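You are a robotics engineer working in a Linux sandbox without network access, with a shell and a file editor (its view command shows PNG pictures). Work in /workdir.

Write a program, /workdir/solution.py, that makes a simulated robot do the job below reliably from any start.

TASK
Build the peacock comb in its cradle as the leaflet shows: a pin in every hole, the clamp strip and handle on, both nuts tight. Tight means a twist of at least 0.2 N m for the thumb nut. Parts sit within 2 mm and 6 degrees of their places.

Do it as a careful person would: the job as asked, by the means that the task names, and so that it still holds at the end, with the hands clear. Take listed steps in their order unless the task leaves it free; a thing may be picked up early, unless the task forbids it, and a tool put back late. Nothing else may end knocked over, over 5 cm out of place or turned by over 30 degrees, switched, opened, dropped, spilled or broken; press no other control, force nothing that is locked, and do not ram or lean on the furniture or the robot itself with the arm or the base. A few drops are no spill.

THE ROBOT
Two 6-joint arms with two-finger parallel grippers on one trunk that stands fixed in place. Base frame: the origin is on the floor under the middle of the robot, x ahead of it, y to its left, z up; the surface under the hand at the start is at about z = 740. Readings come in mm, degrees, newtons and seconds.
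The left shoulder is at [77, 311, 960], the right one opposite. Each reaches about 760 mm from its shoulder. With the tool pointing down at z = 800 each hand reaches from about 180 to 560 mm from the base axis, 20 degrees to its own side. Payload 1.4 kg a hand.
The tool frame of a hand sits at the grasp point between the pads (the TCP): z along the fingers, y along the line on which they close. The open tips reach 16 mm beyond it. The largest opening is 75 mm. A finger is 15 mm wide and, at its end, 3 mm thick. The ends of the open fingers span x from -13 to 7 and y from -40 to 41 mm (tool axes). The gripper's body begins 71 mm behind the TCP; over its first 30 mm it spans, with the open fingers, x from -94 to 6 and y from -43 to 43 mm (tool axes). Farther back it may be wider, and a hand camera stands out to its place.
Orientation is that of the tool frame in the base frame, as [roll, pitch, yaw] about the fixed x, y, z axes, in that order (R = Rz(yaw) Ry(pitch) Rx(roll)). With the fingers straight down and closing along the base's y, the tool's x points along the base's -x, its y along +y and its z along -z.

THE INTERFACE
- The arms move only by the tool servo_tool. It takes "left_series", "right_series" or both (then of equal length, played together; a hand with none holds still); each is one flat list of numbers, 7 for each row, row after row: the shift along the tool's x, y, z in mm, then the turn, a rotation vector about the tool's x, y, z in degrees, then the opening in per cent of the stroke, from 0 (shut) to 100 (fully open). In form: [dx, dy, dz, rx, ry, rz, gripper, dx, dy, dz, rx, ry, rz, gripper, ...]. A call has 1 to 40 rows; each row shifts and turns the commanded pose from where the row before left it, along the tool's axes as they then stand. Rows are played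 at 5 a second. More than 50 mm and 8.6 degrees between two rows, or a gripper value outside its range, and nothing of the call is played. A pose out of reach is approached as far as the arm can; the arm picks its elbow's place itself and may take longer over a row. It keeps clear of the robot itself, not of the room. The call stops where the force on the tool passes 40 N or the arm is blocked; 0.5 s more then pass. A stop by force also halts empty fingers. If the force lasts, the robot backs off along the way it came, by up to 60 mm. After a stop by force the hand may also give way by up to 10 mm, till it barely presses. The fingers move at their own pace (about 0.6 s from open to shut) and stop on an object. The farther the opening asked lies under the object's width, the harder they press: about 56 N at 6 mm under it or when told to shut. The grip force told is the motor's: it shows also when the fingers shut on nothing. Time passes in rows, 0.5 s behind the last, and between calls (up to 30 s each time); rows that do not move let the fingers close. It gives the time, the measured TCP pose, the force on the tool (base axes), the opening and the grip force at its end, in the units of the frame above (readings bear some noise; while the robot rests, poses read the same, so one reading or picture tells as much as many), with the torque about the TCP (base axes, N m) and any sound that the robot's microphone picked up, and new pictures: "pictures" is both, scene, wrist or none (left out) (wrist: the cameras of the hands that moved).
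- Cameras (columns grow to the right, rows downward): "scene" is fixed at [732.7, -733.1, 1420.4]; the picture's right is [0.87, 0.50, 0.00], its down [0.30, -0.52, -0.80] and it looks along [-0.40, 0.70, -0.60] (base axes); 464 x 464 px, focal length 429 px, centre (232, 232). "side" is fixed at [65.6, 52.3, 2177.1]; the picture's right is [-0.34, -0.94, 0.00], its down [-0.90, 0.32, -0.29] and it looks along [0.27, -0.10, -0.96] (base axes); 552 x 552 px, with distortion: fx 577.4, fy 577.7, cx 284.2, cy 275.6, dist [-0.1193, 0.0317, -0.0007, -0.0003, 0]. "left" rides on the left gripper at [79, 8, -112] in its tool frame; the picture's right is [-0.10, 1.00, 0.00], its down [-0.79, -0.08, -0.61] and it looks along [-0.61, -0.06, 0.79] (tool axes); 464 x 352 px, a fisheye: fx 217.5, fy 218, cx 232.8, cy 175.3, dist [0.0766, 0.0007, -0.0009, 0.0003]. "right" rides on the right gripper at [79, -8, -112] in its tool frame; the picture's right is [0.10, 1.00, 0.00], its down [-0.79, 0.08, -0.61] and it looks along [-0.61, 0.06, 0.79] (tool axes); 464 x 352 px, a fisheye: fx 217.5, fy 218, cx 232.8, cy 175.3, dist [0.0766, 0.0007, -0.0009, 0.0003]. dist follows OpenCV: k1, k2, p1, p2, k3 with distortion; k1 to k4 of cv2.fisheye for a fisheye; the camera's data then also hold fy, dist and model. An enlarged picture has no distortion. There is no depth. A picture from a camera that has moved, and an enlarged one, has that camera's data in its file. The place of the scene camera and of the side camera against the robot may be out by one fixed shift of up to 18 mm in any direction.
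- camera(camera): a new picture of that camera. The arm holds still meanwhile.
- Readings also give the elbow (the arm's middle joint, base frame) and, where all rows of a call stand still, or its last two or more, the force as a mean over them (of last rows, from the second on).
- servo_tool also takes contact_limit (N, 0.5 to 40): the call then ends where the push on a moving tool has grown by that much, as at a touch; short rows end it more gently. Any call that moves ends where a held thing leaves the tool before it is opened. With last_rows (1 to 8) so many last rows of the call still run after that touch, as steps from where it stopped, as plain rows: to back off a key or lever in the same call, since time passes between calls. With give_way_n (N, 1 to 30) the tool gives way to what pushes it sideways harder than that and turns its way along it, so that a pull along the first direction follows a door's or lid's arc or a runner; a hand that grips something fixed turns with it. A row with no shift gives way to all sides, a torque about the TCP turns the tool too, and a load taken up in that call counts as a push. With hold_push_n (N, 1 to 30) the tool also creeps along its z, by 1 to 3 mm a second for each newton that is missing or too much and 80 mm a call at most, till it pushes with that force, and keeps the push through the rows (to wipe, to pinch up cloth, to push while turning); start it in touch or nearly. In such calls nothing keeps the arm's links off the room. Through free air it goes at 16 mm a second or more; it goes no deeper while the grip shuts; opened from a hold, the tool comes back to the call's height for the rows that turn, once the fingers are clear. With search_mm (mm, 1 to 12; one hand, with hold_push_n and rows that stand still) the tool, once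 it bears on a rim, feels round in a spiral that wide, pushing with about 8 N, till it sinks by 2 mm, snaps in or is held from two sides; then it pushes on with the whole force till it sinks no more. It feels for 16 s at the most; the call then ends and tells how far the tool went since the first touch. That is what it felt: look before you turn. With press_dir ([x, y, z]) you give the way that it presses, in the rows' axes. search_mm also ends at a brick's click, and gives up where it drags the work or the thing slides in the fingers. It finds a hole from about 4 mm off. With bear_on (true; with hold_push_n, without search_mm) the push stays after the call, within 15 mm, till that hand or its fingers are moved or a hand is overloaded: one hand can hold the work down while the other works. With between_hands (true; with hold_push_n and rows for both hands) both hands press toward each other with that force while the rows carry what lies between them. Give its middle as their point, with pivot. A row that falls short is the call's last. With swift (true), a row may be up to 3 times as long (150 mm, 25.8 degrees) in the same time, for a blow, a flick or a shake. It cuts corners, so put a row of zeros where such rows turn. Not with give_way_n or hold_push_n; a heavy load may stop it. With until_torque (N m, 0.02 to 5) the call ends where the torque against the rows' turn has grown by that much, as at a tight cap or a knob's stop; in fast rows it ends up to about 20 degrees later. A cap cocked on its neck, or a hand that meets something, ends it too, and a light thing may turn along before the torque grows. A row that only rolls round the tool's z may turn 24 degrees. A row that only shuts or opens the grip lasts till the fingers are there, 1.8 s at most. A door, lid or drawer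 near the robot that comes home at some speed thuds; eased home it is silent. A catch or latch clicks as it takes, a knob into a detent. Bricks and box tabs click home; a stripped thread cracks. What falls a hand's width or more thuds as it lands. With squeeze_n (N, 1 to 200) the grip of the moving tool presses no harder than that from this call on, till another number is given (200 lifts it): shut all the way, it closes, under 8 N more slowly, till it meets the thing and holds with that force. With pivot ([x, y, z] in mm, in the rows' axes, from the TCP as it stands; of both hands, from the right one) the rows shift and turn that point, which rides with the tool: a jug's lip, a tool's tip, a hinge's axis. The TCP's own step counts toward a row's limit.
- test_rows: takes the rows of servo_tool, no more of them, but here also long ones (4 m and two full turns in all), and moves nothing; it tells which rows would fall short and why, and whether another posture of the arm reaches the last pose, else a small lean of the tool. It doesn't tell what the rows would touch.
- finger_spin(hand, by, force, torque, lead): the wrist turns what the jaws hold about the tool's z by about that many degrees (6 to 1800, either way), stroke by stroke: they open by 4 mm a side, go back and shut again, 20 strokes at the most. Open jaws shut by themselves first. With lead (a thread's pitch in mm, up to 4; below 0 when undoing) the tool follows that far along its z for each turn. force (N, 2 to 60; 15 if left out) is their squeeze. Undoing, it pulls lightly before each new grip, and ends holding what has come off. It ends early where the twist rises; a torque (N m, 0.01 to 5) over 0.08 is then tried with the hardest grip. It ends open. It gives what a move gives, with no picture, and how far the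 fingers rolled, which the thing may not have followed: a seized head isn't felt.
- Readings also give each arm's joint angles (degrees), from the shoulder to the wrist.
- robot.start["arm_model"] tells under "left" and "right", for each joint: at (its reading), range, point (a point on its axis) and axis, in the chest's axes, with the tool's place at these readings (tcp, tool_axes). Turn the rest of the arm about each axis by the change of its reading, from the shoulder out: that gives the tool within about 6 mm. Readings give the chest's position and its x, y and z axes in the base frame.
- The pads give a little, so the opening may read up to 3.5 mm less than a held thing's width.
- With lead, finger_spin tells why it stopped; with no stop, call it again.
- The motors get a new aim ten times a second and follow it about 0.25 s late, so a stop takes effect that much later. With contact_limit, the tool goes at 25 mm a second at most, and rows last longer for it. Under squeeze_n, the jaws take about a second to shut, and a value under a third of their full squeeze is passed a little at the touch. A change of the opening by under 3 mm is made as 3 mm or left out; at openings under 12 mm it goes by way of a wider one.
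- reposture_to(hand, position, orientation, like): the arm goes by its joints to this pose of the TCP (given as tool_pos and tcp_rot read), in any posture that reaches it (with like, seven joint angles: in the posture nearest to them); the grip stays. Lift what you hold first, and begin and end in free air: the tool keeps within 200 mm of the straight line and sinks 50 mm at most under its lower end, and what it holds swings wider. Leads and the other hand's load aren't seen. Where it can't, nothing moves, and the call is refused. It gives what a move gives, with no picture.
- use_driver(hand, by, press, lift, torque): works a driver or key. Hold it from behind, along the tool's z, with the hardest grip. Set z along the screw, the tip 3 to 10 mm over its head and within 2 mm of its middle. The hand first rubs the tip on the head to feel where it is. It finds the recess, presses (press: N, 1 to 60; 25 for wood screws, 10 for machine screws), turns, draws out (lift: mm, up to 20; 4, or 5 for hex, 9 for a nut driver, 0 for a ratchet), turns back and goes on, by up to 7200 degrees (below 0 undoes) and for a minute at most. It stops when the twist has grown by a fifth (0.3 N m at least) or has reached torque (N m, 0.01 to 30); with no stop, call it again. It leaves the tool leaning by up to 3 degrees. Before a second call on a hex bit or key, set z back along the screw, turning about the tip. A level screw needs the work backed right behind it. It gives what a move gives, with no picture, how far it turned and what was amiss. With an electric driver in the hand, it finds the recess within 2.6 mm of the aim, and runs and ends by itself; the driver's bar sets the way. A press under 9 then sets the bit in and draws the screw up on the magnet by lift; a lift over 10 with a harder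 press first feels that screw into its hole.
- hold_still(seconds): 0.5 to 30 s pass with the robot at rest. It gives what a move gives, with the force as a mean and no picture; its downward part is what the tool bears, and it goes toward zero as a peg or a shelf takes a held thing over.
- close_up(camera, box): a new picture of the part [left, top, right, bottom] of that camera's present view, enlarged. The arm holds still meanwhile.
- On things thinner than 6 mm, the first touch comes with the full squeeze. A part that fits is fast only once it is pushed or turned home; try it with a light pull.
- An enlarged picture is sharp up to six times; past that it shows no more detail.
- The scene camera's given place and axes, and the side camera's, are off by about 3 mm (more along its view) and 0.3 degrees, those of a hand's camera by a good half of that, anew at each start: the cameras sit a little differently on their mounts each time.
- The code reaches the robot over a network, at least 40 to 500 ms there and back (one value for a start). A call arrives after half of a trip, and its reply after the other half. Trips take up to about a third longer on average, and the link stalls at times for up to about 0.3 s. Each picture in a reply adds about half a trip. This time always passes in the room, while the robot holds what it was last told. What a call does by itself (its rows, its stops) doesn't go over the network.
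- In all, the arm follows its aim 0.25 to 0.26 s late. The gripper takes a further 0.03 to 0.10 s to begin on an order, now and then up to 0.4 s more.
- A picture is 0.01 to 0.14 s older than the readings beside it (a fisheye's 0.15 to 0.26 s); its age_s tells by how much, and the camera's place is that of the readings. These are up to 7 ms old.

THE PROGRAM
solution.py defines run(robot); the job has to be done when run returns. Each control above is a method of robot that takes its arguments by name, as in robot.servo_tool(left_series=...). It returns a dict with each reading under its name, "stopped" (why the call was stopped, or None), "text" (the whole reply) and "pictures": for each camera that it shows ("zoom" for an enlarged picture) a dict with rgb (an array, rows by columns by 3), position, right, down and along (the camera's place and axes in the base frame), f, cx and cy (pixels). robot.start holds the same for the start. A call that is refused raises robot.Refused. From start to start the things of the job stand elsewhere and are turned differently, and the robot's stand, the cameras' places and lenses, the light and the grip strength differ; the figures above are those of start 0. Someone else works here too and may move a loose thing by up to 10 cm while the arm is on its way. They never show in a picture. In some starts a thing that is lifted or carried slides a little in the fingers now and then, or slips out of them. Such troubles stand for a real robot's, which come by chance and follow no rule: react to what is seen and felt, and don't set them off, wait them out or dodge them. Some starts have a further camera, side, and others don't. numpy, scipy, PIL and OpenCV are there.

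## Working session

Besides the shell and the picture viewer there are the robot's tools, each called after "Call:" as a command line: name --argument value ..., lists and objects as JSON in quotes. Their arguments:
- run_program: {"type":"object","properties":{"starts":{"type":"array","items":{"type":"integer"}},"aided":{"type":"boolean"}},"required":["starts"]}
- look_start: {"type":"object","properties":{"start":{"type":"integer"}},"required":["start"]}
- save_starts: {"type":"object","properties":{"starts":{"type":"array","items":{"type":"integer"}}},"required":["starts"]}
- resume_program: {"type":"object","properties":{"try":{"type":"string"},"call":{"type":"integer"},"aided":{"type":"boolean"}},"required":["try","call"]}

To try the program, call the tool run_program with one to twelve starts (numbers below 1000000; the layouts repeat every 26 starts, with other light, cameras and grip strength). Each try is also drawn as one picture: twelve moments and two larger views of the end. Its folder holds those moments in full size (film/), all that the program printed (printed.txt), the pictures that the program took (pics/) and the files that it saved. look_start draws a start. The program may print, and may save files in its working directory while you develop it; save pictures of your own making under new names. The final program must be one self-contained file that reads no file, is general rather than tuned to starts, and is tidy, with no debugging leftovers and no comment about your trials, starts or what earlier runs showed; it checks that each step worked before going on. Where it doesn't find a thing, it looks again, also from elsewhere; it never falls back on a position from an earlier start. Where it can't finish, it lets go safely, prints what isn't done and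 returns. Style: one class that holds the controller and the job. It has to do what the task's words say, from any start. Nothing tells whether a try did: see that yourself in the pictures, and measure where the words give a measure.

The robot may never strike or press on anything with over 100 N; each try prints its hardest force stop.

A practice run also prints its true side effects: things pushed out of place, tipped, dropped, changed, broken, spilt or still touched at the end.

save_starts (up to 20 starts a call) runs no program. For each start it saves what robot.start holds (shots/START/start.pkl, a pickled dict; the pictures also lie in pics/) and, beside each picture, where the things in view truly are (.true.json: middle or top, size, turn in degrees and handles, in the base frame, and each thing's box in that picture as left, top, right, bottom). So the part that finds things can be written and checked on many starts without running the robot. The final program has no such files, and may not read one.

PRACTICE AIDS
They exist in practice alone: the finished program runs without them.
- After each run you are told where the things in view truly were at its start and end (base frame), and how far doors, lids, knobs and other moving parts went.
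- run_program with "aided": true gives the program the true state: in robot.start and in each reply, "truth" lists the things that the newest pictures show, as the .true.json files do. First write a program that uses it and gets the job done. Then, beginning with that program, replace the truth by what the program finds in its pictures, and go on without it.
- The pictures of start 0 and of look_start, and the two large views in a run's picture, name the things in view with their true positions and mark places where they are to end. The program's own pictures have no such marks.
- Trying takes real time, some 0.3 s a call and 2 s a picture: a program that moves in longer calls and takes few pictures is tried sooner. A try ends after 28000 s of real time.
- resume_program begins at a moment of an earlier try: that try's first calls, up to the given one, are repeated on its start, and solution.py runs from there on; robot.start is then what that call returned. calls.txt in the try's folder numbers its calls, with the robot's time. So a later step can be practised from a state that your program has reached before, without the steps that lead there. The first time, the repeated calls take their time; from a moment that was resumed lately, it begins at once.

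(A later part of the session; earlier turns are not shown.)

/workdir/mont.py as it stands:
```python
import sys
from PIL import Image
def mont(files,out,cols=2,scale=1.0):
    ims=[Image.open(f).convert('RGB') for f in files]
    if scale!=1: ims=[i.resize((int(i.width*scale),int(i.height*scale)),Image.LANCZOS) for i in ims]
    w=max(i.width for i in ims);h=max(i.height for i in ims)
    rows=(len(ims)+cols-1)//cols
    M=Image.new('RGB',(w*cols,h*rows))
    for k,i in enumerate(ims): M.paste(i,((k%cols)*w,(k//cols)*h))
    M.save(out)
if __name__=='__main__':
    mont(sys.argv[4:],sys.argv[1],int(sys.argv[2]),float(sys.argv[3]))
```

```bash
cd /workdir; python3 mont.py tmp/a.png 4 1 $(for i in 1 2 3 4 5 6 7 8 9 10 11 12; do echo shots/$i/pics/000_scene.png; done); cat > tmp/ls.py <<'EOF'
import pickle,json,glob,numpy as np
np.set_printoptions(precision=2,suppress=True)
for i in range(16):
    s=pickle.load(open(f'shots/{i}/start.pkl','rb'))
    print(i,list(s['pictures']),s['left_tool_pos'],s['right_tool_pos'],s['chest position'], s['pictures']['scene']['position'],round(s['pictures']['scene']['f']),s['pictures']['scene']['rgb'].shape, s['pictures'].get('side',{}).get('position'), s['pictures']['left']['f'],s['pictures']['left']['rgb'].shape)
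    T={}
    for f in glob.glob(f'shots/{i}/pics/*.true.json'):
        for t in json.load(open(f))['things']:
            T[(t['name'],tuple(t['centre']))]=t
    print('   ',[(k[0][-5:],[int(x) for x in k[1]],int(t['yaw'])) for k,t in sorted(T.items())], set(tuple(t['size']) for t in T.values()))
EOF
python3 tmp/ls.py
```

```text
0 ['scene', 'right', 'left', 'side'] [265.3, 457.3, 1010.4] [258.5, -466.3, 1011.8] [-0.1, -0.0, 960.0] [ 732.7 -733.1 1420.4] 429 (464, 464, 3) [  65.6   52.3 2177.1] 217.5 (352, 464, 3)
    [('strip', [406, 180, 765], -90), ('andle', [406, -220, 775], -90), ('b pin', [531, -346, 788], -90), ('b pin', [531, -304, 788], -90), ('b pin', [531, -262, 788], -90), ('b pin', [531, -220, 788], -90), ('b pin', [531, 180, 788], -90), ('b pin', [531, 222, 788], -90), ('b pin', [531, 264, 788], -90), ('b pin', [531, 306, 788], -90), ('b nut', [428, -66, 760], 125), ('b nut', [456, -192, 760], -65)] {(250.0, 38.0, 8.0), (26.0, 26.0, 15.0), (242.0, 22.0, 44.0), (12.0, 12.0, 62.0)}
1 ['scene', 'right', 'left', 'side'] [276.3, 440.6, 1010.6] [242.7, -479.8, 1012.0] [-0.3, 0.1, 960.0] [ 212.9 -579.9 1685.8] 407 (464, 464, 3) [ 219.3  530.9 1686.9] 217.5 (352, 464, 3)
    [('strip', [406, 180, 765], -90), ('andle', [450, -450, 760], -8), ('b pin', [531, -346, 788], -90), ('b pin', [531, -304, 788], -90), ('b pin', [531, -262, 788], -90), ('b pin', [531, -220, 788], -90), ('b pin', [531, 180, 788], -90), ('b pin', [531, 222, 788], -90), ('b pin', [531, 264, 788], -90), ('b pin', [531, 306, 788], -90), ('b nut', [336, 202, 760], 86), ('b nut', [495, -203, 760], -40)] {(250.0, 38.0, 8.0), (26.0, 26.0, 15.0), (242.0, 22.0, 44.0), (12.0, 12.0, 62.0)}
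2 ['scene', 'right', 'left', 'side'] [296.4, 152.9, 1013.5] [271.1, -448.4, 1010.2] [-0.2, 0.1, 960.0] [ 306.3 -639.7 1590.2] 551 (464, 464, 3) [ 870.3  476.2 1551.9] 217.5 (352, 464, 3)
    [('strip', [406, 230, 765], -90), ('b bar', [511, 30, 821], -90), ('andle', [436, -205, 775], 78), ('b pin', [531, -296, 788], -90), ('b pin', [531, -254, 788], -90), ('b pin', [531, -212, 788], -90), ('b pin', [531, -170, 788], -90), ('b pin', [531, 230, 788], -90), ('b pin', [531, 272, 788], -90), ('b pin', [531, 314, 788], -90), ('b pin', [531, 356, 788], -90), ('board', [481, 30, 773], -90), ('b nut', [360, -117, 760], -99), ('b nut', [462, -25, 760], 166)] {(250.0, 38.0, 8.0), (250.0, 42.0, 51.0), (820.0, 300.0, 67.0), (26.0, 26.0, 15.0), (242.0, 22.0, 44.0), (12.0, 12.0, 62.0)}
3 ['scene', 'right', 'left', 'side'] [298.8, 146.6, 1013.8] [265.6, -459.8, 1010.7] [-0.1, -0.1, 960.1] [ 410.1 -699.3 1567.9] 429 (464, 464, 3) [ 767.8  529.5 1567.7] 217.5 (352, 464, 3)
    [('strip', [406, 230, 765], -90), ('b bar', [511, 30, 821], -90), ('andle', [436, -325, 770], -90), ('b pin', [531, -296, 788], -90), ('b pin', [531, -254, 788], -90), ('b pin', [531, -212, 788], -90), ('b pin', [531, -170, 788], -90), ('b pin', [531, 230, 788], -90), ('b pin', [531, 272, 788], -90), ('b pin', [531, 314, 788], -90), ('b pin', [531, 356, 788], -90), ('board', [481, 30, 773], -90), ('b nut', [337, -124, 760], -175), ('b nut', [348, 260, 760], -52)] {(250.0, 38.0, 8.0), (250.0, 42.0, 51.0), (820.0, 300.0, 67.0), (26.0, 26.0, 15.0), (242.0, 22.0, 44.0), (12.0, 12.0, 62.0)}
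4 ['scene', 'right', 'left', 'side'] [269.2, 459.8, 1012.2] [257.9, -466.3, 1010.9] [-0.2, -0.1, 960.1] [ 281.7  637.2 1609.1] 505 (464, 464, 3) [ 633.4 -755.1 1475.1] 217.5 (352, 464, 3)
    [('strip', [406, 180, 765], -90), ('andle', [406, -220, 775], -90), ('b pin', [531, -346, 788], -90), ('b pin', [531, -304, 788], -90), ('b pin', [531, -262, 788], -90), ('b pin', [531, -220, 788], -90), ('b pin', [531, 180, 788], -90), ('b pin', [531, 222, 788], -90), ('b pin', [531, 264, 788], -90), ('b pin', [531, 306, 788], -90), ('b nut', [321, -119, 752], 163), ('b nut', [466, -125, 760], 28)] {(250.0, 38.0, 8.0), (26.0, 26.0, 15.0), (242.0, 22.0, 44.0), (12.0, 12.0, 62.0)}
5 ['scene', 'right', 'left', 'side'] [282.5, 434.1, 1009.9] [278.4, -185.3, 1013.0] [-0.2, -0.0, 960.1] [-548.1 -608.3 2141.5] 637 (464, 464, 3) [ 763.2  519.8 1614. ] 217.5 (352, 464, 3)
    [('strip', [406, 130, 765], -90), ('b bar', [511, -70, 821], -90), ('andle', [336, -291, 770], -109), ('b pin', [531, -396, 788], -90), ('b pin', [531, -354, 788], -90), ('b pin', [531, -312, 788], -90), ('b pin', [531, -270, 788], -90), ('b pin', [531, 130, 788], -90), ('b pin', [531, 172, 788], -90), ('b pin', [531, 214, 788], -90), ('b pin', [531, 256, 788], -90), ('board', [481, -70, 773], -90), ('b nut', [315, 63, 753], 90), ('b nut', [469, 118, 760], -108)] {(250.0, 38.0, 8.0), (250.0, 42.0, 51.0), (820.0, 300.0, 67.0), (26.0, 26.0, 15.0), (242.0, 22.0, 44.0), (12.0, 12.0, 62.0)}
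6 ['scene', 'right', 'left', 'side'] [249.2, 480.0, 1011.8] [276.0, -446.7, 1010.9] [0.2, 0.1, 960.0] [ 394.5  817.7 1434.4] 557 (464, 464, 3) [ 850.7  479.3 1635.7] 217.5 (352, 464, 3)
    [('strip', [406, 230, 765], -90), ('andle', [353, -162, 775], 70), ('b pin', [531, -296, 788], -90), ('b pin', [531, -254, 788], -90), ('b pin', [531, -212, 788], -90), ('b pin', [531, -170, 788], -90), ('b pin', [531, 230, 788], -90), ('b pin', [531, 272, 788], -90), ('b pin', [531, 314, 788], -90), ('b pin', [531, 356, 788], -90), ('b nut', [336, 57, 760], 5), ('b nut', [487, 231, 760], 30)] {(250.0, 38.0, 8.0), (26.0, 26.0, 15.0), (242.0, 22.0, 44.0), (12.0, 12.0, 62.0)}
7 ['scene', 'right', 'left', 'side'] [254.2, 476.8, 1012.8] [272.7, -449.7, 1010.9] [-0.2, 0.0, 960.0] [ 377.7 -623.2 1657.1] 514 (464, 464, 3) [ -61.7  356.5 1656.4] 217.5 (352, 464, 3)
    [('strip', [406, 230, 765], -90), ('andle', [457, -199, 775], -88), ('b pin', [531, -296, 788], -90), ('b pin', [531, -254, 788], -90), ('b pin', [531, -212, 788], -90), ('b pin', [531, -170, 788], -90), ('b pin', [531, 230, 788], -90), ('b pin', [531, 272, 788], -90), ('b pin', [531, 314, 788], -90), ('b pin', [531, 356, 788], -90), ('b nut', [361, -206, 760], 55), ('b nut', [406, 42, 760], -56)] {(250.0, 38.0, 8.0), (26.0, 26.0, 15.0), (242.0, 22.0, 44.0), (12.0, 12.0, 62.0)}
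8 ['scene', 'right', 'left', 'side'] [257.3, 468.1, 1010.5] [266.9, -455.8, 1010.0] [0.0, -0.0, 960.1] [  55.3  396.1 1701.4] 415 (464, 464, 3) [ 201.2 -496.  1702.5] 217.5 (352, 464, 3)
    [('strip', [406, 230, 765], -90), ('andle', [387, -286, 775], -127), ('b pin', [531, -296, 788], -90), ('b pin', [531, -254, 788], -90), ('b pin', [531, -212, 788], -90), ('b pin', [531, -170, 788], -90), ('b pin', [531, 230, 788], -90), ('b pin', [531, 272, 788], -90), ('b pin', [531, 314, 788], -90), ('b pin', [531, 356, 788], -90), ('b nut', [320, 8, 751], 31), ('b nut', [466, -29, 760], 74)] {(250.0, 38.0, 8.0), (26.0, 26.0, 15.0), (242.0, 22.0, 44.0), (12.0, 12.0, 62.0)}
9 ['scene', 'right', 'left', 'side'] [282.6, 175.6, 1013.5] [283.2, -437.2, 1011.2] [0.2, 0.1, 960.0] [  88.9 -421.  1666.6] 409 (464, 464, 3) [ 503.5 -762.9 1945.4] 217.5 (352, 464, 3)
    [('strip', [406, 280, 765], -90), ('b bar', [511, 80, 821], -90), ('andle', [445, -235, 775], -87), ('b pin', [531, -246, 788], -90), ('b pin', [531, -204, 788], -90), ('b pin', [531, -162, 788], -90), ('b pin', [531, -120, 788], -90), ('b pin', [531, 280, 788], -90), ('b pin', [531, 322, 788], -90), ('b pin', [531, 364, 788], -90), ('b pin', [531, 406, 788], -90), ('board', [481, 80, 773], -90), ('b nut', [317, 79, 747], -85), ('b nut', [336, 314, 760], -117)] {(250.0, 38.0, 8.0), (250.0, 42.0, 51.0), (820.0, 300.0, 67.0), (26.0, 26.0, 15.0), (242.0, 22.0, 44.0), (12.0, 12.0, 62.0)}
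10 ['scene', 'right', 'left', 'side'] [298.4, 153.7, 1013.4] [287.2, -430.7, 1010.9] [-0.0, -0.2, 960.1] [ 418.   810.1 1388.9] 512 (464, 464, 3) [  451.6 -1025.1  1661. ] 217.5 (352, 464, 3)
    [('strip', [406, 280, 765], -90), ('b bar', [511, 80, 821], -90), ('andle', [375, -164, 775], 115), ('b pin', [531, -246, 788], -90), ('b pin', [531, -204, 788], -90), ('b pin', [531, -162, 788], -90), ('b pin', [531, -120, 788], -90), ('b pin', [531, 280, 788], -90), ('b pin', [531, 322, 788], -90), ('b pin', [531, 364, 788], -90), ('b pin', [531, 406, 788], -90), ('board', [481, 80, 773], -90), ('b nut', [347, 178, 760], 144), ('b nut', [493, -215, 760], -157)] {(250.0, 38.0, 8.0), (250.0, 42.0, 51.0), (820.0, 300.0, 67.0), (26.0, 26.0, 15.0), (242.0, 22.0, 44.0), (12.0, 12.0, 62.0)}
11 ['scene', 'right', 'left', 'side'] [257.3, 473.1, 1012.4] [269.3, -453.3, 1010.5] [0.1, -0.0, 960.1] [ 465.8 -737.3 1490.9] 492 (464, 464, 3) [  67.2  241.4 2162.3] 217.5 (352, 464, 3)
    [('strip', [406, 230, 765], -90), ('andle', [348, -253, 775], -74), ('b pin', [531, -296, 788], -90), ('b pin', [531, -254, 788], -90), ('b pin', [531, -212, 788], -90), ('b pin', [531, -170, 788], -90), ('b pin', [531, 230, 788], -90), ('b pin', [531, 272, 788], -90), ('b pin', [531, 314, 788], -90), ('b pin', [531, 356, 788], -90), ('b nut', [455, -208, 760], -143), ('b nut', [468, 231, 760], -166)] {(250.0, 38.0, 8.0), (26.0, 26.0, 15.0), (242.0, 22.0, 44.0), (12.0, 12.0, 62.0)}
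12 ['scene', 'right', 'left', 'side'] [262.7, 78.4, 1014.0] [246.8, -478.4, 1014.2] [0.2, -0.0, 959.9] [ 688.9 -527.5 1635.4] 517 (464, 464, 3) [-149.9  670.4 2238.4] 217.5 (352, 464, 3)
    [('strip', [406, 130, 765], -90), ('b bar', [511, -70, 821], -90), ('andle', [357, -167, 775], -77), ('b pin', [531, -396, 788], -90), ('b pin', [531, -354, 788], -90), ('b pin', [531, -312, 788], -90), ('b pin', [531, -270, 788], -90), ('b pin', [531, 130, 788], -90), ('b pin', [531, 172, 788], -90), ('b pin', [531, 214, 788], -90), ('b pin', [531, 256, 788], -90), ('board', [481, -70, 773], -90), ('b nut', [318, 78, 749], 31), ('b nut', [449, -214, 760], 48)] {(250.0, 38.0, 8.0), (250.0, 42.0, 51.0), (820.0, 300.0, 67.0), (26.0, 26.0, 15.0), (242.0, 22.0, 44.0), (12.0, 12.0, 62.0)}
13 ['scene', 'right', 'left', 'side'] [253.3, 471.9, 1011.4] [271.6, -450.4, 1010.6] [0.1, 0.0, 960.1] [ 251.8 -550.5 1672.3] 559 (464, 464, 3) [ 135.7  523.8 1671. ] 217.5 (352, 464, 3)
    [('strip', [406, 230, 765], -90), ('andle', [381, -220, 775], -88), ('b pin', [531, -296, 788], -90), ('b pin', [531, -254, 788], -90), ('b pin', [531, -212, 788], -90), ('b pin', [531, -170, 788], -90), ('b pin', [531, 230, 788], -90), ('b pin', [531, 272, 788], -90), ('b pin', [531, 314, 788], -90), ('b pin', [531, 356, 788], -90), ('b nut', [317, 29, 747], -23), ('b nut', [464, -139, 760], -64)] {(250.0, 38.0, 8.0), (26.0, 26.0, 15.0), (242.0, 22.0, 44.0), (12.0, 12.0, 62.0)}
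14 ['scene', 'right', 'left', 'side'] [283.1, 431.0, 1012.3] [237.1, -491.9, 1013.4] [-0.1, -0.1, 960.1] [ 710.8 -592.5 1622.3] 463 (464, 464, 3) [ 160.8 -878.8 1876.5] 217.5 (352, 464, 3)
    [('strip', [406, 130, 765], -90), ('andle', [359, -327, 775], -90), ('b pin', [531, -396, 788], -90), ('b pin', [531, -354, 788], -90), ('b pin', [531, -312, 788], -90), ('b pin', [531, -270, 788], -90), ('b pin', [531, 130, 788], -90), ('b pin', [531, 172, 788], -90), ('b pin', [531, 214, 788], -90), ('b pin', [531, 256, 788], -90), ('b nut', [352, 25, 760], -148), ('b nut', [407, -238, 760], -42)] {(250.0, 38.0, 8.0), (26.0, 26.0, 15.0), (242.0, 22.0, 44.0), (12.0, 12.0, 62.0)}
15 ['scene', 'right', 'left', 'side'] [303.9, 135.0, 1013.9] [268.9, -455.3, 1009.6] [0.1, 0.2, 960.2] [ 476.9 -744.7 1481.9] 482 (464, 464, 3) [ 371.6  672.4 1481.2] 217.5 (352, 464, 3)
    [('strip', [406, 230, 765], -90), ('b bar', [511, 30, 821], -90), ('andle', [371, -270, 775], -106), ('b pin', [531, -296, 788], -90), ('b pin', [531, -254, 788], -90), ('b pin', [531, -212, 788], -90), ('b pin', [531, -170, 788], -90), ('b pin', [531, 230, 788], -90), ('b pin', [531, 272, 788], -90), ('b pin', [531, 314, 788], -90), ('b pin', [531, 356, 788], -90), ('board', [481, 30, 773], -90), ('b nut', [316, -53, 753], 90), ('b nut', [456, -112, 760], -127)] {(250.0, 38.0, 8.0), (250.0, 42.0, 51.0), (820.0, 300.0, 67.0), (26.0, 26.0, 15.0), (242.0, 22.0, 44.0), (12.0, 12.0, 62.0)}
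```

View /workdir/tmp/a.png

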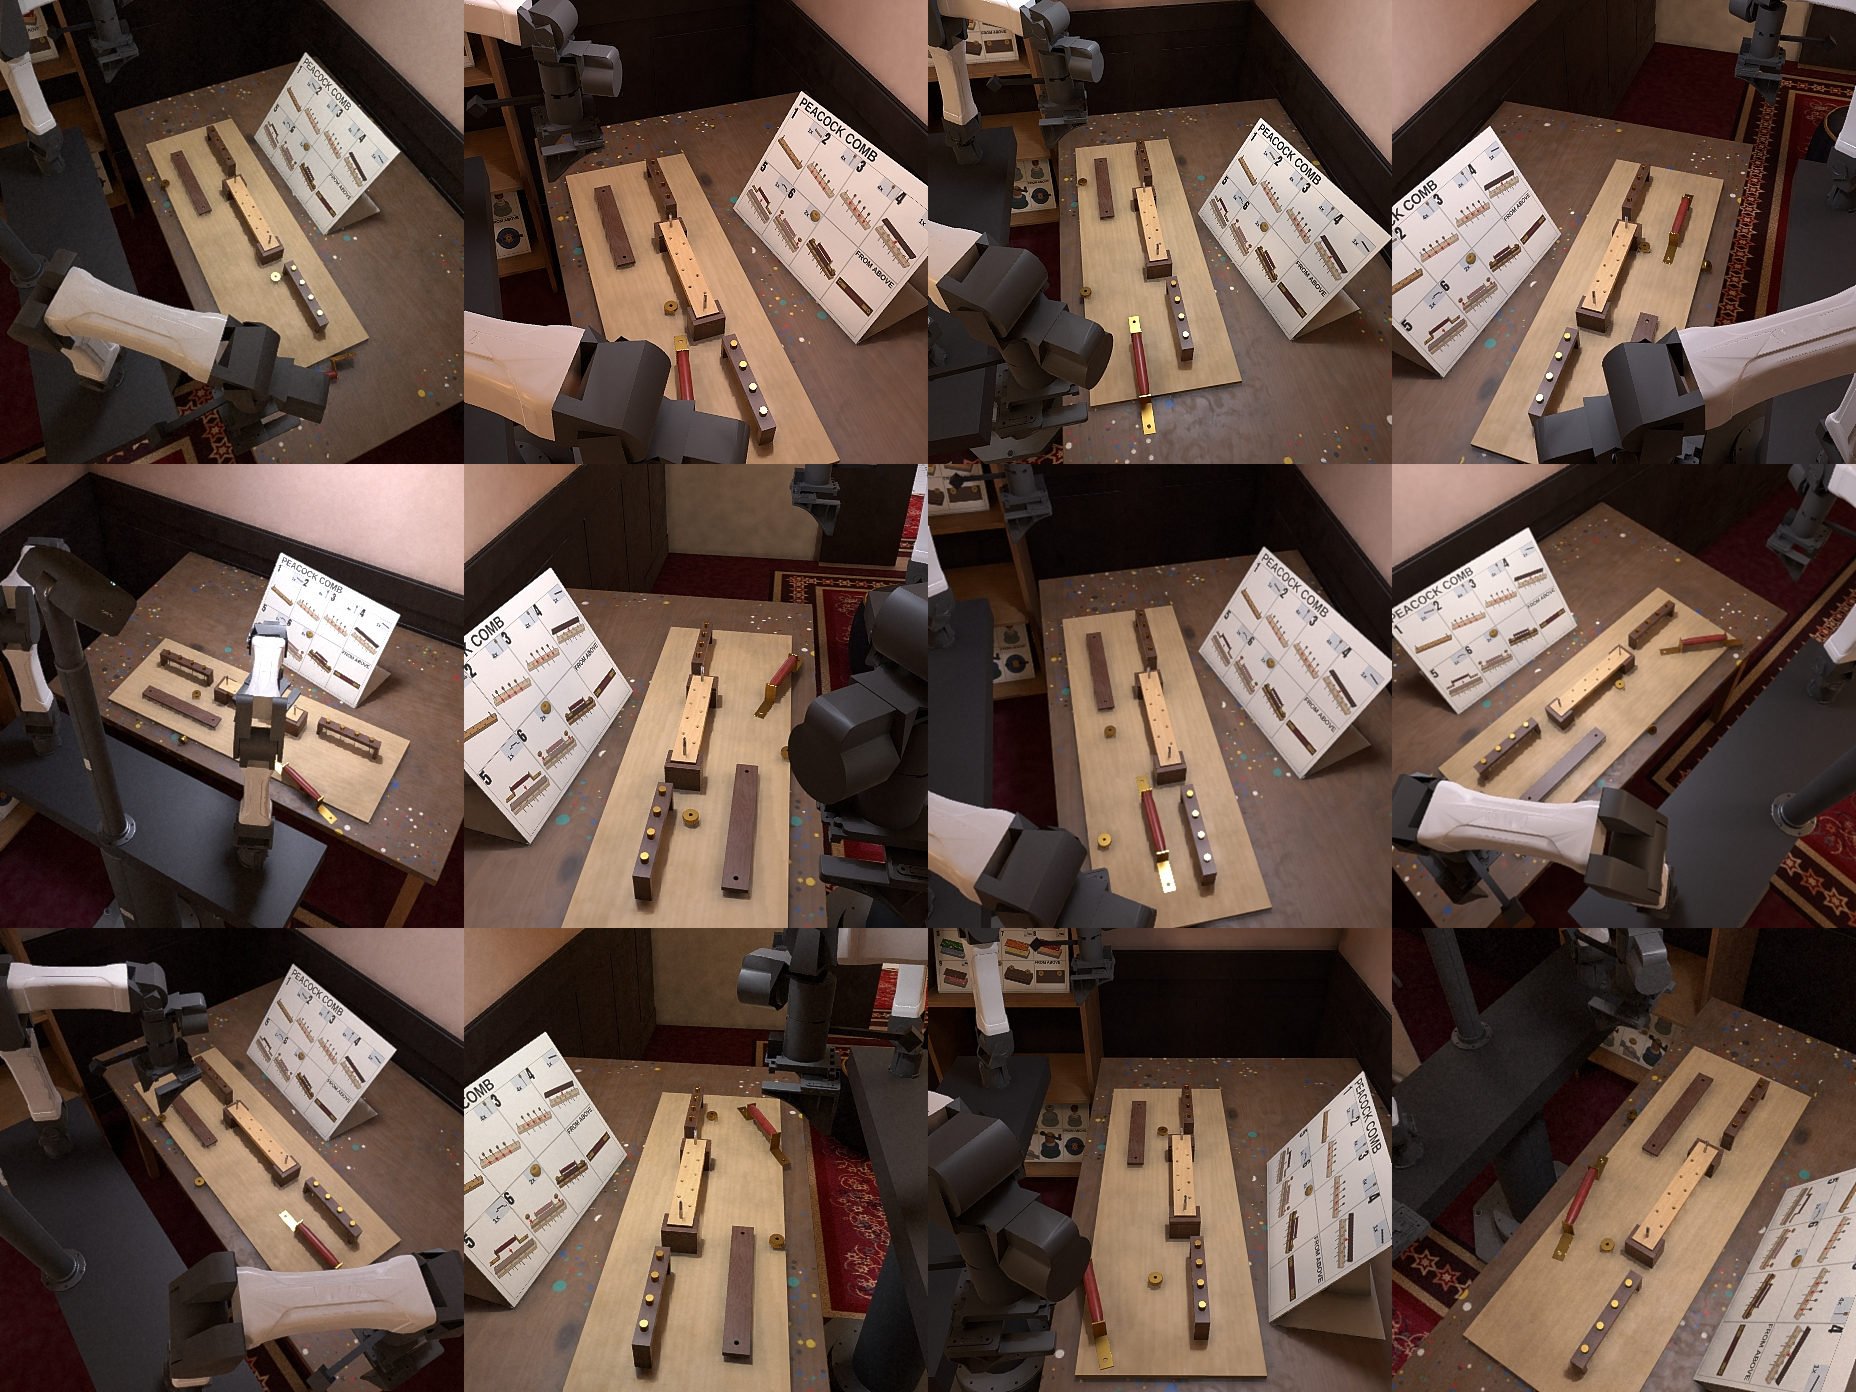

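```bash
cd /workdir; cat > tmp/ls.py <<'EOF'
import pickle,json,glob,numpy as np
np.set_printoptions(precision=2,suppress=True)
for i in range(16):
    s=pickle.load(open(f'shots/{i}/start.pkl','rb'))
    T={}
    for f in glob.glob(f'shots/{i}/pics/*.true.json'):
        for t in json.load(open(f))['things']:
            T[(t['name'],tuple(t['centre']))]=t
    print(i,[(k[0][-5:],[int(x) for x in k[1]],int(t['yaw']),t['tilt'],t['foot_top_z']) for k,t in sorted(T.items()) if 'nut' in k[0] or 'handle' in k[0]])
    if i==2: print([t for k,t in T.items() if 'bar' in k[0] or 'board' in k[0]])
    print('     ',{k:(p['f'],p['cx'],p['cy'],p.get('dist'),p.get('model')) for k,p in s['pictures'].items() if k!='right'})
print(s.keys())
EOF
python3 tmp/ls.py; python3 mont.py tmp/a.png 3 1.3 shots/2/pics/000_left.png shots/2/pics/000_right.png shots/1/pics/000_right.png shots/5/pics/000_right.png shots/9/pics/000_left.png shots/3/pics/000_right.png
```

```text
0 [('andle', [406, -220, 775], -90, 0, [753.0, 797.0]), ('b nut', [428, -66, 760], 125, 0, [753.0, 768.0]), ('b nut', [456, -192, 760], -65, 0, [753.0, 768.0])]
      {'scene': (428.6, 232.0, 232.0, None, None), 'left': (217.5, 232.8, 175.3, array([ 0.08,  0.  , -0.  ,  0.  ]), 'fisheye'), 'side': (577.4, 284.2, 275.6, array([-0.12,  0.03, -0.  , -0.  ,  0.  ]), 'radial')}
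1 [('andle', [450, -450, 760], -8, 118, [740.0, 780.0]), ('b nut', [336, 202, 760], 86, 0, [753.0, 768.0]), ('b nut', [495, -203, 760], -40, 0, [753.0, 768.0])]
      {'scene': (407.1, 232.0, 232.0, None, None), 'left': (217.5, 232.8, 175.3, array([ 0.08,  0.  , -0.  ,  0.  ]), 'fisheye'), 'side': (582.2, 284.2, 275.6, array([-0.12,  0.03, -0.  , -0.  ,  0.  ]), 'radial')}
2 [('andle', [436, -205, 775], 78, 0, [753.0, 797.0]), ('b nut', [360, -117, 760], -99, 0, [753.0, 768.0]), ('b nut', [462, -25, 760], 166, 0, [753.0, 768.0])]
[{'name': 'comb bar', 'centre': [511.0, 30.0, 821.0], 'size': [250.0, 42.0, 51.0], 'yaw': -90.0, 'tilt': 0, 'foot_top_z': [795.0, 846.0], 'box': [112, 185, 233, 212]}, {'name': 'kit board', 'centre': [481.0, 30.0, 773.0], 'size': [820.0, 300.0, 67.0], 'yaw': -90.0, 'tilt': 0, 'foot_top_z': [740.0, 807.0], 'box': [6, 94, 375, 225]}]
      {'scene': (551.1, 232.0, 232.0, None, None), 'left': (217.5, 232.8, 175.3, array([ 0.08,  0.  , -0.  ,  0.  ]), 'fisheye'), 'side': (489.1, 284.2, 275.6, array([-0.12,  0.03, -0.  , -0.  ,  0.  ]), 'radial')}
3 [('andle', [436, -325, 770], -90, 4, [740.0, 801.0]), ('b nut', [337, -124, 760], -175, 0, [753.0, 768.0]), ('b nut', [348, 260, 760], -52, 0, [753.0, 768.0])]
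      {'scene': (428.9, 232.0, 232.0, None, None), 'left': (217.5, 232.8, 175.3, array([ 0.08,  0.  , -0.  ,  0.  ]), 'fisheye'), 'side': (492.2, 284.2, 275.6, array([-0.12,  0.03, -0.  , -0.  ,  0.  ]), 'radial')}
4 [('andle', [406, -220, 775], -90, 0, [753.0, 797.0]), ('b nut', [321, -119, 752], 163, 53, [736.0, 767.0]), ('b nut', [466, -125, 760], 28, 0, [753.0, 768.0])]
      {'scene': (505.4, 232.0, 232.0, None, None), 'left': (217.5, 232.8, 175.3, array([ 0.08,  0.  , -0.  ,  0.  ]), 'fisheye'), 'side': (563.8, 284.2, 275.6, array([-0.12,  0.03, -0.  , -0.  ,  0.  ]), 'radial')}
5 [('andle', [336, -291, 770], -109, 4, [740.0, 801.0]), ('b nut', [315, 63, 753], 90, 90, [737.0, 768.0]), ('b nut', [469, 118, 760], -108, 0, [753.0, 768.0])]
      {'scene': (637.4, 232.0, 232.0, None, None), 'left': (217.5, 232.8, 175.3, array([ 0.08,  0.  , -0.  ,  0.  ]), 'fisheye'), 'side': (534.7, 284.2, 275.6, array([-0.12,  0.03, -0.  , -0.  ,  0.  ]), 'radial')}
6 [('andle', [353, -162, 775], 70, 0, [753.0, 797.0]), ('b nut', [336, 57, 760], 5, 0, [753.0, 768.0]), ('b nut', [487, 231, 760], 30, 0, [753.0, 768.0])]
      {'scene': (557.2, 232.0, 232.0, None, None), 'left': (217.5, 232.8, 175.3, array([ 0.08,  0.  , -0.  ,  0.  ]), 'fisheye'), 'side': (502.9, 284.2, 275.6, array([-0.12,  0.03, -0.  , -0.  ,  0.  ]), 'radial')}
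7 [('andle', [457, -199, 775], -88, 0, [753.0, 797.0]), ('b nut', [361, -206, 760], 55, 0, [753.0, 768.0]), ('b nut', [406, 42, 760], -56, 0, [753.0, 768.0])]
      {'scene': (513.7, 232.0, 232.0, None, None), 'left': (217.5, 232.8, 175.3, array([ 0.08,  0.  , -0.  ,  0.  ]), 'fisheye'), 'side': (438.5, 284.2, 275.6, array([-0.12,  0.03, -0.  , -0.  ,  0.  ]), 'radial')}
8 [('andle', [387, -286, 775], -127, 0, [753.0, 797.0]), ('b nut', [320, 8, 751], 31, 48, [732.0, 770.0]), ('b nut', [466, -29, 760], 74, 0, [753.0, 768.0])]
      {'scene': (415.4, 232.0, 232.0, None, None), 'left': (217.5, 232.8, 175.3, array([ 0.08,  0.  , -0.  ,  0.  ]), 'fisheye'), 'side': (557.6, 284.2, 275.6, array([-0.12,  0.03, -0.  , -0.  ,  0.  ]), 'radial')}
9 [('andle', [445, -235, 775], -87, 0, [753.0, 797.0]), ('b nut', [317, 79, 747], -85, 0, [740.0, 755.0]), ('b nut', [336, 314, 760], -117, 0, [753.0, 768.0])]
      {'scene': (409.2, 232.0, 232.0, None, None), 'left': (217.5, 232.8, 175.3, array([ 0.08,  0.  , -0.  ,  0.  ]), 'fisheye'), 'side': (650.0, 284.2, 275.6, array([-0.12,  0.03, -0.  , -0.  ,  0.  ]), 'radial')}
10 [('andle', [375, -164, 775], 115, 0, [753.0, 797.0]), ('b nut', [347, 178, 760], 144, 0, [753.0, 768.0]), ('b nut', [493, -215, 760], -157, 0, [753.0, 768.0])]
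      {'scene': (511.8, 232.0, 232.0, None, None), 'left': (217.5, 232.8, 175.3, array([ 0.08,  0.  , -0.  ,  0.  ]), 'fisheye'), 'side': (662.0, 284.2, 275.6, array([-0.12,  0.03, -0.  , -0.  ,  0.  ]), 'radial')}
11 [('andle', [348, -253, 775], -74, 0, [753.0, 797.0]), ('b nut', [455, -208, 760], -143, 0, [753.0, 768.0]), ('b nut', [468, 231, 760], -166, 0, [753.0, 768.0])]
      {'scene': (492.4, 232.0, 232.0, None, None), 'left': (217.5, 232.8, 175.3, array([ 0.08,  0.  , -0.  ,  0.  ]), 'fisheye'), 'side': (593.6, 284.2, 275.6, array([-0.12,  0.03, -0.  , -0.  ,  0.  ]), 'radial')}
12 [('andle', [357, -167, 775], -77, 0, [753.0, 797.0]), ('b nut', [318, 78, 749], 31, 20, [737.0, 762.0]), ('b nut', [449, -214, 760], 48, 0, [753.0, 768.0])]
      {'scene': (516.6, 232.0, 232.0, None, None), 'left': (217.5, 232.8, 175.3, array([ 0.08,  0.  , -0.  ,  0.  ]), 'fisheye'), 'side': (662.0, 284.2, 275.6, array([-0.12,  0.03, -0.  , -0.  ,  0.  ]), 'radial')}
13 [('andle', [381, -220, 775], -88, 0, [753.0, 797.0]), ('b nut', [317, 29, 747], -23, 0, [740.0, 755.0]), ('b nut', [464, -139, 760], -64, 0, [753.0, 768.0])]
      {'scene': (559.0, 232.0, 232.0, None, None), 'left': (217.5, 232.8, 175.3, array([ 0.08,  0.  , -0.  ,  0.  ]), 'fisheye'), 'side': (466.7, 284.2, 275.6, array([-0.12,  0.03, -0.  , -0.  ,  0.  ]), 'radial')}
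14 [('andle', [359, -327, 775], -90, 0, [753.0, 797.0]), ('b nut', [352, 25, 760], -148, 0, [753.0, 768.0]), ('b nut', [407, -238, 760], -42, 0, [753.0, 768.0])]
      {'scene': (462.7, 232.0, 232.0, None, None), 'left': (217.5, 232.8, 175.3, array([ 0.08,  0.  , -0.  ,  0.  ]), 'fisheye'), 'side': (662.0, 284.2, 275.6, array([-0.12,  0.03, -0.  , -0.  ,  0.  ]), 'radial')}
15 [('andle', [371, -270, 775], -106, 0, [753.0, 797.0]), ('b nut', [316, -53, 753], 90, 90, [734.0, 771.0]), ('b nut', [456, -112, 760], -127, 0, [753.0, 768.0])]
      {'scene': (482.1, 232.0, 232.0, None, None), 'left': (217.5, 232.8, 175.3, array([ 0.08,  0.  , -0.  ,  0.  ]), 'fisheye'), 'side': (513.6, 284.2, 275.6, array([-0.12,  0.03, -0.  , -0.  ,  0.  ]), 'radial')}
dict_keys(['stopped', 'text', 'time_s', 'left_tool_pos', 'left_tcp_rot', 'left_ft_force', 'left_moment', 'left_finger_gap', 'left_grasp_force', 'left_joint angles', 'left_elbow', 'right_tool_pos', 'right_tcp_rot', 'right_ft_force', 'right_moment', 'right_finger_gap', 'right_grasp_force', 'right_joint angles', 'right_elbow', 'chest position', 'chest axes', 'pictures', 'arm_model'])
```

View /workdir/tmp/a.png

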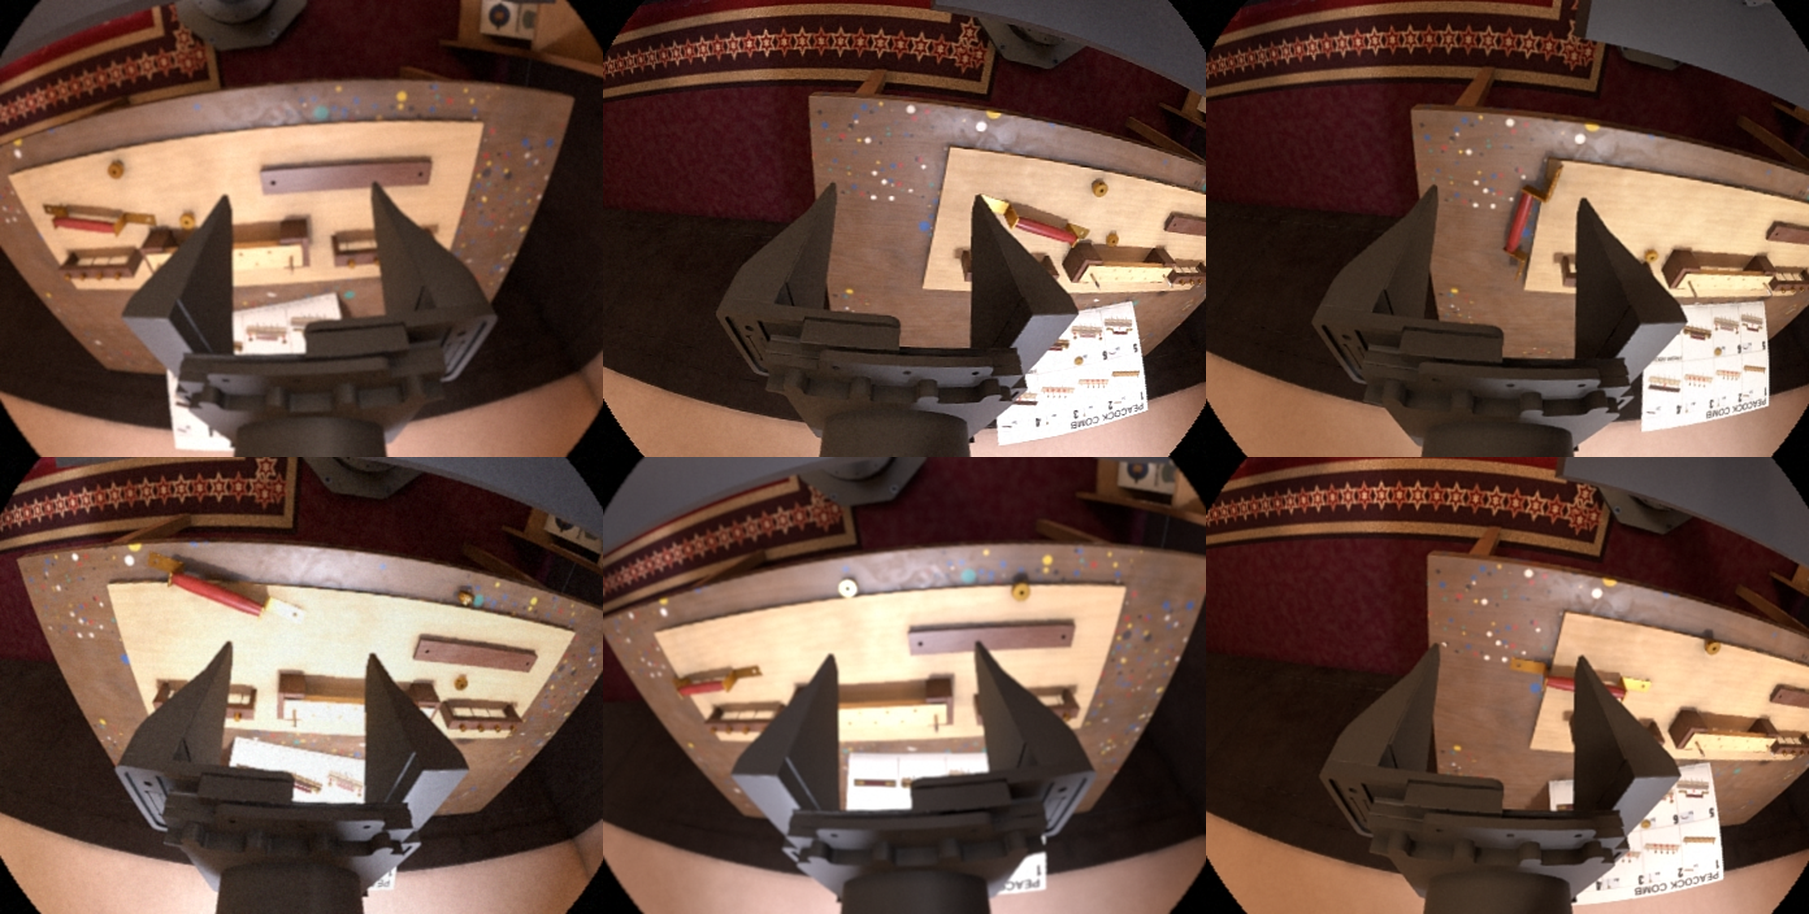

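```bash
cd /workdir; cat > kin.py <<'EOF'
import numpy as np,pickle
from scipy.spatial.transform import Rotation as Rot
class Kin:
    def __init__(s,m,chest):
        k=[0,1,3,4,5,6]
        s.at=np.array(m['at'])[k]; s.rng=np.array(m['range'])[k]
        s.pt=np.array(m['point'])[k]+chest; s.ax=np.array(m['axis'])[k]; s.ax/=np.linalg.norm(s.ax,axis=1)[:,None]
        s.p=np.array(m['tcp'])+chest; s.R=Rot.from_matrix(np.array(m['tool_axes']).T).as_matrix()
    def fk(s,q):
        R=np.eye(3);t=np.zeros(3);P=[];A=[]
        Rs=Rot.from_rotvec(s.ax*np.radians(q-s.at)[:,None]).as_matrix()
        for i in range(6):
            P.append(R@s.pt[i]+t);A.append(R@s.ax[i])
            t=t+R@(s.pt[i]-Rs[i]@s.pt[i]);R=R@Rs[i]
        p=R@s.p+t;P=np.array(P);A=np.array(A)
        J=np.vstack([np.cross(A,p-P).T,A.T])
        return p,R@s.R,J,P
    def ik(s,p,R,q0=None):
        q=s.at.copy() if q0 is None else q0.copy()
        W=np.array([1,1,1,200,200,200.])
        for it in range(60):
            pp,RR,J,_=s.fk(q)
            e=np.r_[p-pp,Rot.from_matrix(R@RR.T).as_rotvec()]*W
            if np.linalg.norm(e)<0.05:break
            Jw=J*W[:,None]
            dq=np.degrees(np.linalg.solve(Jw.T@Jw+100*np.eye(6),Jw.T@e))
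            q=np.clip(q+dq*min(1,20/np.abs(dq).max()),s.rng[:,0],s.rng[:,1])
        return q,np.linalg.norm(e)
def tool(head,pitch,roll=0):
    return (Rot.from_euler('z',head,degrees=True)*Rot.from_euler('y',-pitch,degrees=True)*Rot.from_euler('x',roll,degrees=True)).as_matrix()@np.diag([-1.,1,-1])
if __name__=='__main__':
    np.set_printoptions(precision=0,suppress=True,linewidth=200)
    s=pickle.load(open('shots/0/start.pkl','rb'))
    K={h:Kin(s['arm_model'][h],np.array(s['chest position'])) for h in ('left','right')}
    print(tool(0,30)@[0,0,10])
    k=K['right']
    print('pins')
    for p in [(521,70,875),(521,0,875),(521,-80,875),(531,-396,875),(531,-396,812),(531,-120,875)]:
        hd=np.degrees(np.arctan2(p[1]+300,p[0]-60))
        for a in (0,10,20,25,30,35,40):
            q,e=k.ik(np.array(p,float),tool(hd,a)); print(p,a,q,round(e,1))
    print('strip')
    k=K['left']
    for p in [(511,-70,865),(511,-20,865),(511,30,865),(406,130,765),(406,280,765),(406,340,765)]:
        for hd,a in [(-90,0),(-90,20),(-90,30),(-90,40),(-90,50),(90,0),(90,-20),(90,-30)]:
            q,e=k.ik(np.array(p,float),tool(hd,a)); 
            if e<1: print(p,hd,a,q,round(e,1))
    print('nut')
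    k=K['right']
    for p in [(511,-30,845),(511,-80,845),(511,-130,845),(511,-180,845)]:
        for a in (0,10,20,25,30):
            print(p,a,[hd for hd in range(-150,181,10) if (lambda r:r[1]<1 and r[0][2]<168)(k.ik(np.array(p,float),tool(hd,a)))])
EOF
python3 kin.py
```

```text
[ 5.  0. -9.]
pins
(521, 70, 875) 0 [39. 66. 31. 72. 90. -0.] 86.1
(521, 70, 875) 10 [39. 80.  2. 83. 90. -0.] 62.2
(521, 70, 875) 20 [39. 79.  2. 76. 90. -0.] 29.4
(521, 70, 875) 25 [39. 78.  5. 71. 90. -0.] 13.6
(521, 70, 875) 30 [39. 65. 31. 54. 90. -0.] 0.0
(521, 70, 875) 35 [39. 55. 51. 38. 90. -0.] 0.0
(521, 70, 875) 40 [39. 50. 64. 26. 90. -0.] 0.0
(521, 0, 875) 0 [33. 68. 26. 78. 90. -0.] 55.4
(521, 0, 875) 10 [33. 64. 32. 70. 90. -0.] 27.8
(521, 0, 875) 20 [33. 66. 26. 68. 90. -0.] 0.0
(521, 0, 875) 25 [33. 55. 49. 51. 90. -0.] 0.0
(521, 0, 875) 30 [33. 48. 62. 39. 90. -0.] 0.0
(521, 0, 875) 35 [33. 44. 73. 29. 90. -0.] 0.0
(521, 0, 875) 40 [33. 40. 82. 19. 90. -0.] 0.0
(521, -80, 875) 0 [26. 69. 22. 81. 90. -0.] 40.3
(521, -80, 875) 10 [26. 72. 14. 84. 90. -0.] 0.9
(521, -80, 875) 20 [26. 49. 59. 52. 90. -0.] 0.0
(521, -80, 875) 25 [26. 43. 70. 42. 90. -0.] 0.0
(521, -80, 875) 30 [26. 38. 79. 32. 90. -0.] 0.0
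(521, -80, 875) 35 [26. 35. 88. 23. 90. -0.] 0.0
(521, -80, 875) 40 [26. 31. 95. 13. 90. -0.] 0.0
(531, -396, 875) 0 [-12.  66.  27.  85.  90.   0.] 41.3
(531, -396, 875) 10 [-12.  53.  51.  66.  90.   0.] 0.0
(531, -396, 875) 20 [-12.  41.  73.  46.  90.   0.] 0.0
(531, -396, 875) 25 [-12.  36.  82.  37.  90.   0.] 0.0
(531, -396, 875) 30 [-12.  32.  90.  28.  90.   0.] 0.0
(531, -396, 875) 35 [-12.  28.  98.  19.  90.   0.] 0.0
(531, -396, 875) 40 [-12.  25. 104.  10.  90.   0.] 0.0
(531, -396, 812) 0 [-12.  73.  26.  80.  90.   0.] 0.0
(531, -396, 812) 10 [-12.  55.  61.  54.  90.   0.] 0.0
(531, -396, 812) 20 [-12.  45.  81.  34.  90.   0.] 0.0
(531, -396, 812) 25 [-12.  41.  89.  25.  90.   0.] 0.0
(531, -396, 812) 30 [-12.  38.  97.  16.  90.   0.] 0.0
(531, -396, 812) 35 [-12.  35. 103.   7.  90.   0.] 0.0
(531, -396, 812) 40 [-12.  33. 110.  -2.  90.   0.] 0.0
(531, -120, 875) 0 [21. 69. 22. 81. 90. -0.] 41.7
(531, -120, 875) 10 [21. 64. 30. 76. 90. -0.] 0.0
(531, -120, 875) 20 [21. 47. 63. 51. 90. -0.] 0.0
(531, -120, 875) 25 [21. 41. 73. 41. 90. -0.] 0.0
(531, -120, 875) 30 [21. 37. 82. 31. 90. -0.] 0.0
(531, -120, 875) 35 [21. 33. 90. 22. 90. -0.] 0.0
(531, -120, 875) 40 [21. 30. 97. 13. 90. -0.] 0.0
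strip
(511, -70, 865) -90 40 [ 33.  64.  37.  54.  58. -49.] 0.0
(511, -70, 865) -90 50 [ 31.  56.  57.  36.  49. -47.] 0.0
(511, -20, 865) -90 30 [ 31.  63.  35.  65.  65. -55.] 0.0
(511, -20, 865) -90 40 [ 29.  55.  54.  49.  56. -54.] 0.0
(511, -20, 865) -90 50 [ 26.  50.  67.  35.  47. -53.] 0.0
(511, -20, 865) 90 -20 [ 26.  56.  53.  61.  72. 118.] 0.0
(511, -20, 865) 90 -30 [ 24.  53.  64.  49.  63. 117.] 0.0
(511, 30, 865) -90 20 [ 29.  62.  35.  72.  73. -59.] 0.0
(511, 30, 865) -90 30 [ 27.  54.  53.  59.  63. -60.] 0.0
(511, 30, 865) -90 40 [ 24.  49.  64.  48.  54. -60.] 0.0
(511, 30, 865) -90 50 [ 21.  46.  73.  38.  44. -59.] 0.0
(511, 30, 865) 90 0 [ 27.  62.  37.  81.  90. 117.] 0.0
(511, 30, 865) 90 -20 [ 21.  51.  63.  58.  71. 112.] 0.0
(511, 30, 865) 90 -30 [ 18.  49.  71.  49.  62. 111.] 0.0
(406, 130, 765) -90 0 [ 32.  43.  96.  41.  90. -58.] 0.0
(406, 130, 765) -90 20 [ 24.  36. 108.  27.  72. -65.] 0.0
(406, 130, 765) -90 30 [ 20.  35. 112.  22.  62. -67.] 0.0
(406, 130, 765) -90 40 [ 16.  35. 116.  17.  52. -70.] 0.0
(406, 130, 765) -90 50 [ 12.  36. 118.  12.  41. -72.] 0.0
(406, 130, 765) 90 0 [ 20.  37. 108.  35.  90. 110.] 0.0
(406, 130, 765) 90 -20 [ 12.  38. 115.  23.  70. 102.] 0.0
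(406, 130, 765) 90 -30 [  8.  40. 116.  19.  60.  99.] 0.0
(406, 280, 765) -90 0 [ 10.  34. 113.  33.  90. -80.] 0.0
(406, 280, 765) -90 20 [  1.  32. 114.  33.  70. -89.] 0.0
(406, 280, 765) -90 30 [ -4.  34. 113.  35.  60. -95.] 0.0
(406, 280, 765) -90 40 [  -9.   37.  111.   39.   51. -101.] 0.0
(406, 280, 765) -90 50 [ -13.   42.  107.   46.   42. -110.] 0.0
(406, 280, 765) 90 0 [ -4.  33. 114.  32.  90.  86.] 0.0
(406, 280, 765) 90 -20 [-13.  40. 111.  34.  71.  76.] 0.0
(406, 280, 765) 90 -30 [-16.  44. 108.  37.  61.  71.] 0.0
(406, 340, 765) -90 0 [  1.  33. 115.  32.  90. -89.] 0.0
(406, 340, 765) -90 20 [  -9.   34.  112.   37.   70. -100.] 0.0
(406, 340, 765) -90 30 [ -14.   37.  109.   43.   61. -106.] 0.0
(406, 340, 765) -90 40 [ -18.   41.  104.   49.   52. -113.] 0.0
(406, 340, 765) 90 0 [-14.  35. 112.  33.  90.  76.] 0.0
(406, 340, 765) 90 -20 [-22.  43. 104.  40.  71.  67.] 0.0
(406, 340, 765) 90 -30 [-25.  49.  99.  46.  63.  62.] 0.0
nut
(511, -30, 845) 0 [-90, -80, -70, 140, 150]
(511, -30, 845) 10 []
(511, -30, 845) 20 [-50, -40, -30, -20, -10, 0, 10, 20, 30, 40, 50, 60, 70, 80, 90, 100, 110]
(511, -30, 845) 25 [-50, -40, -30, -20, -10, 0, 10, 20, 30, 40, 50, 60, 70, 80, 90, 100, 110]
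(511, -30, 845) 30 [-50, -40, -30, -20, -10, 0, 10, 20, 30, 40, 50, 60, 70, 80, 90, 100, 110]
(511, -80, 845) 0 [-90, -80, -70, -60, -50, 100, 110, 120, 130, 140]
(511, -80, 845) 10 [-90, -80, -70, -60, -50, -40, -30, -20, -10, 0, 10, 20, 30, 40, 50, 60, 70, 80, 90, 100, 110, 120, 130, 140]
(511, -80, 845) 20 [-70, -60, -50, -40, -30, -20, -10, 0, 10, 20, 30, 40, 50, 60, 70, 80, 90, 100, 110, 120, 130]
(511, -80, 845) 25 [-70, -60, -50, -40, -30, -20, -10, 0, 10, 20, 30, 40, 50, 60, 70, 80, 90, 100, 110, 120]
(511, -80, 845) 30 [-60, -50, -40, -30, -20, -10, 0, 10, 20, 30, 40, 50, 60, 70, 80, 90, 100, 110, 120]
(511, -130, 845) 0 [-100, -90, -80, -70, -60, -50, -40, -30, -20, -10, 60, 70, 80, 90, 100, 110, 120, 130, 140]
(511, -130, 845) 10 [-90, -80, -70, -60, -50, -40, -30, -20, -10, 0, 10, 20, 30, 40, 50, 60, 70, 80, 90, 100, 110, 120, 130, 140]
(511, -130, 845) 20 [-90, -80, -70, -60, -50, -40, -30, -20, -10, 0, 10, 20, 30, 40, 50, 60, 70, 80, 90, 100, 110, 120, 130]
(511, -130, 845) 25 [-80, -70, -60, -50, -40, -30, -20, -10, 0, 10, 20, 30, 40, 50, 60, 70, 80, 90, 100, 110, 120, 130]
(511, -130, 845) 30 [-80, -70, -60, -50, -40, -30, -20, -10, 0, 10, 20, 30, 40, 50, 60, 70, 80, 90, 100, 110, 120]
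(511, -180, 845) 0 [-100, -90, -80, -70, -60, -50, -40, -30, -20, -10, 0, 10, 20, 30, 40, 50, 60, 70, 80, 90, 100, 110, 120, 130]
(511, -180, 845) 10 [-100, -90, -80, -70, -60, -50, -40, -30, -20, -10, 0, 10, 20, 30, 40, 50, 60, 70, 80, 90, 100, 110, 120, 130]
(511, -180, 845) 20 [-100, -90, -80, -70, -60, -50, -40, -30, -20, -10, 0, 10, 20, 30, 40, 50, 60, 70, 80, 90, 100, 110, 120, 130]
(511, -180, 845) 25 [-90, -80, -70, -60, -50, -40, -30, -20, -10, 0, 10, 20, 30, 40, 50, 60, 70, 80, 90, 100, 110, 120]
(511, -180, 845) 30 [-90, -80, -70, -60, -50, -40, -30, -20, -10, 0, 10, 20, 30, 40, 50, 60, 70, 80, 90, 100, 110, 120]
```

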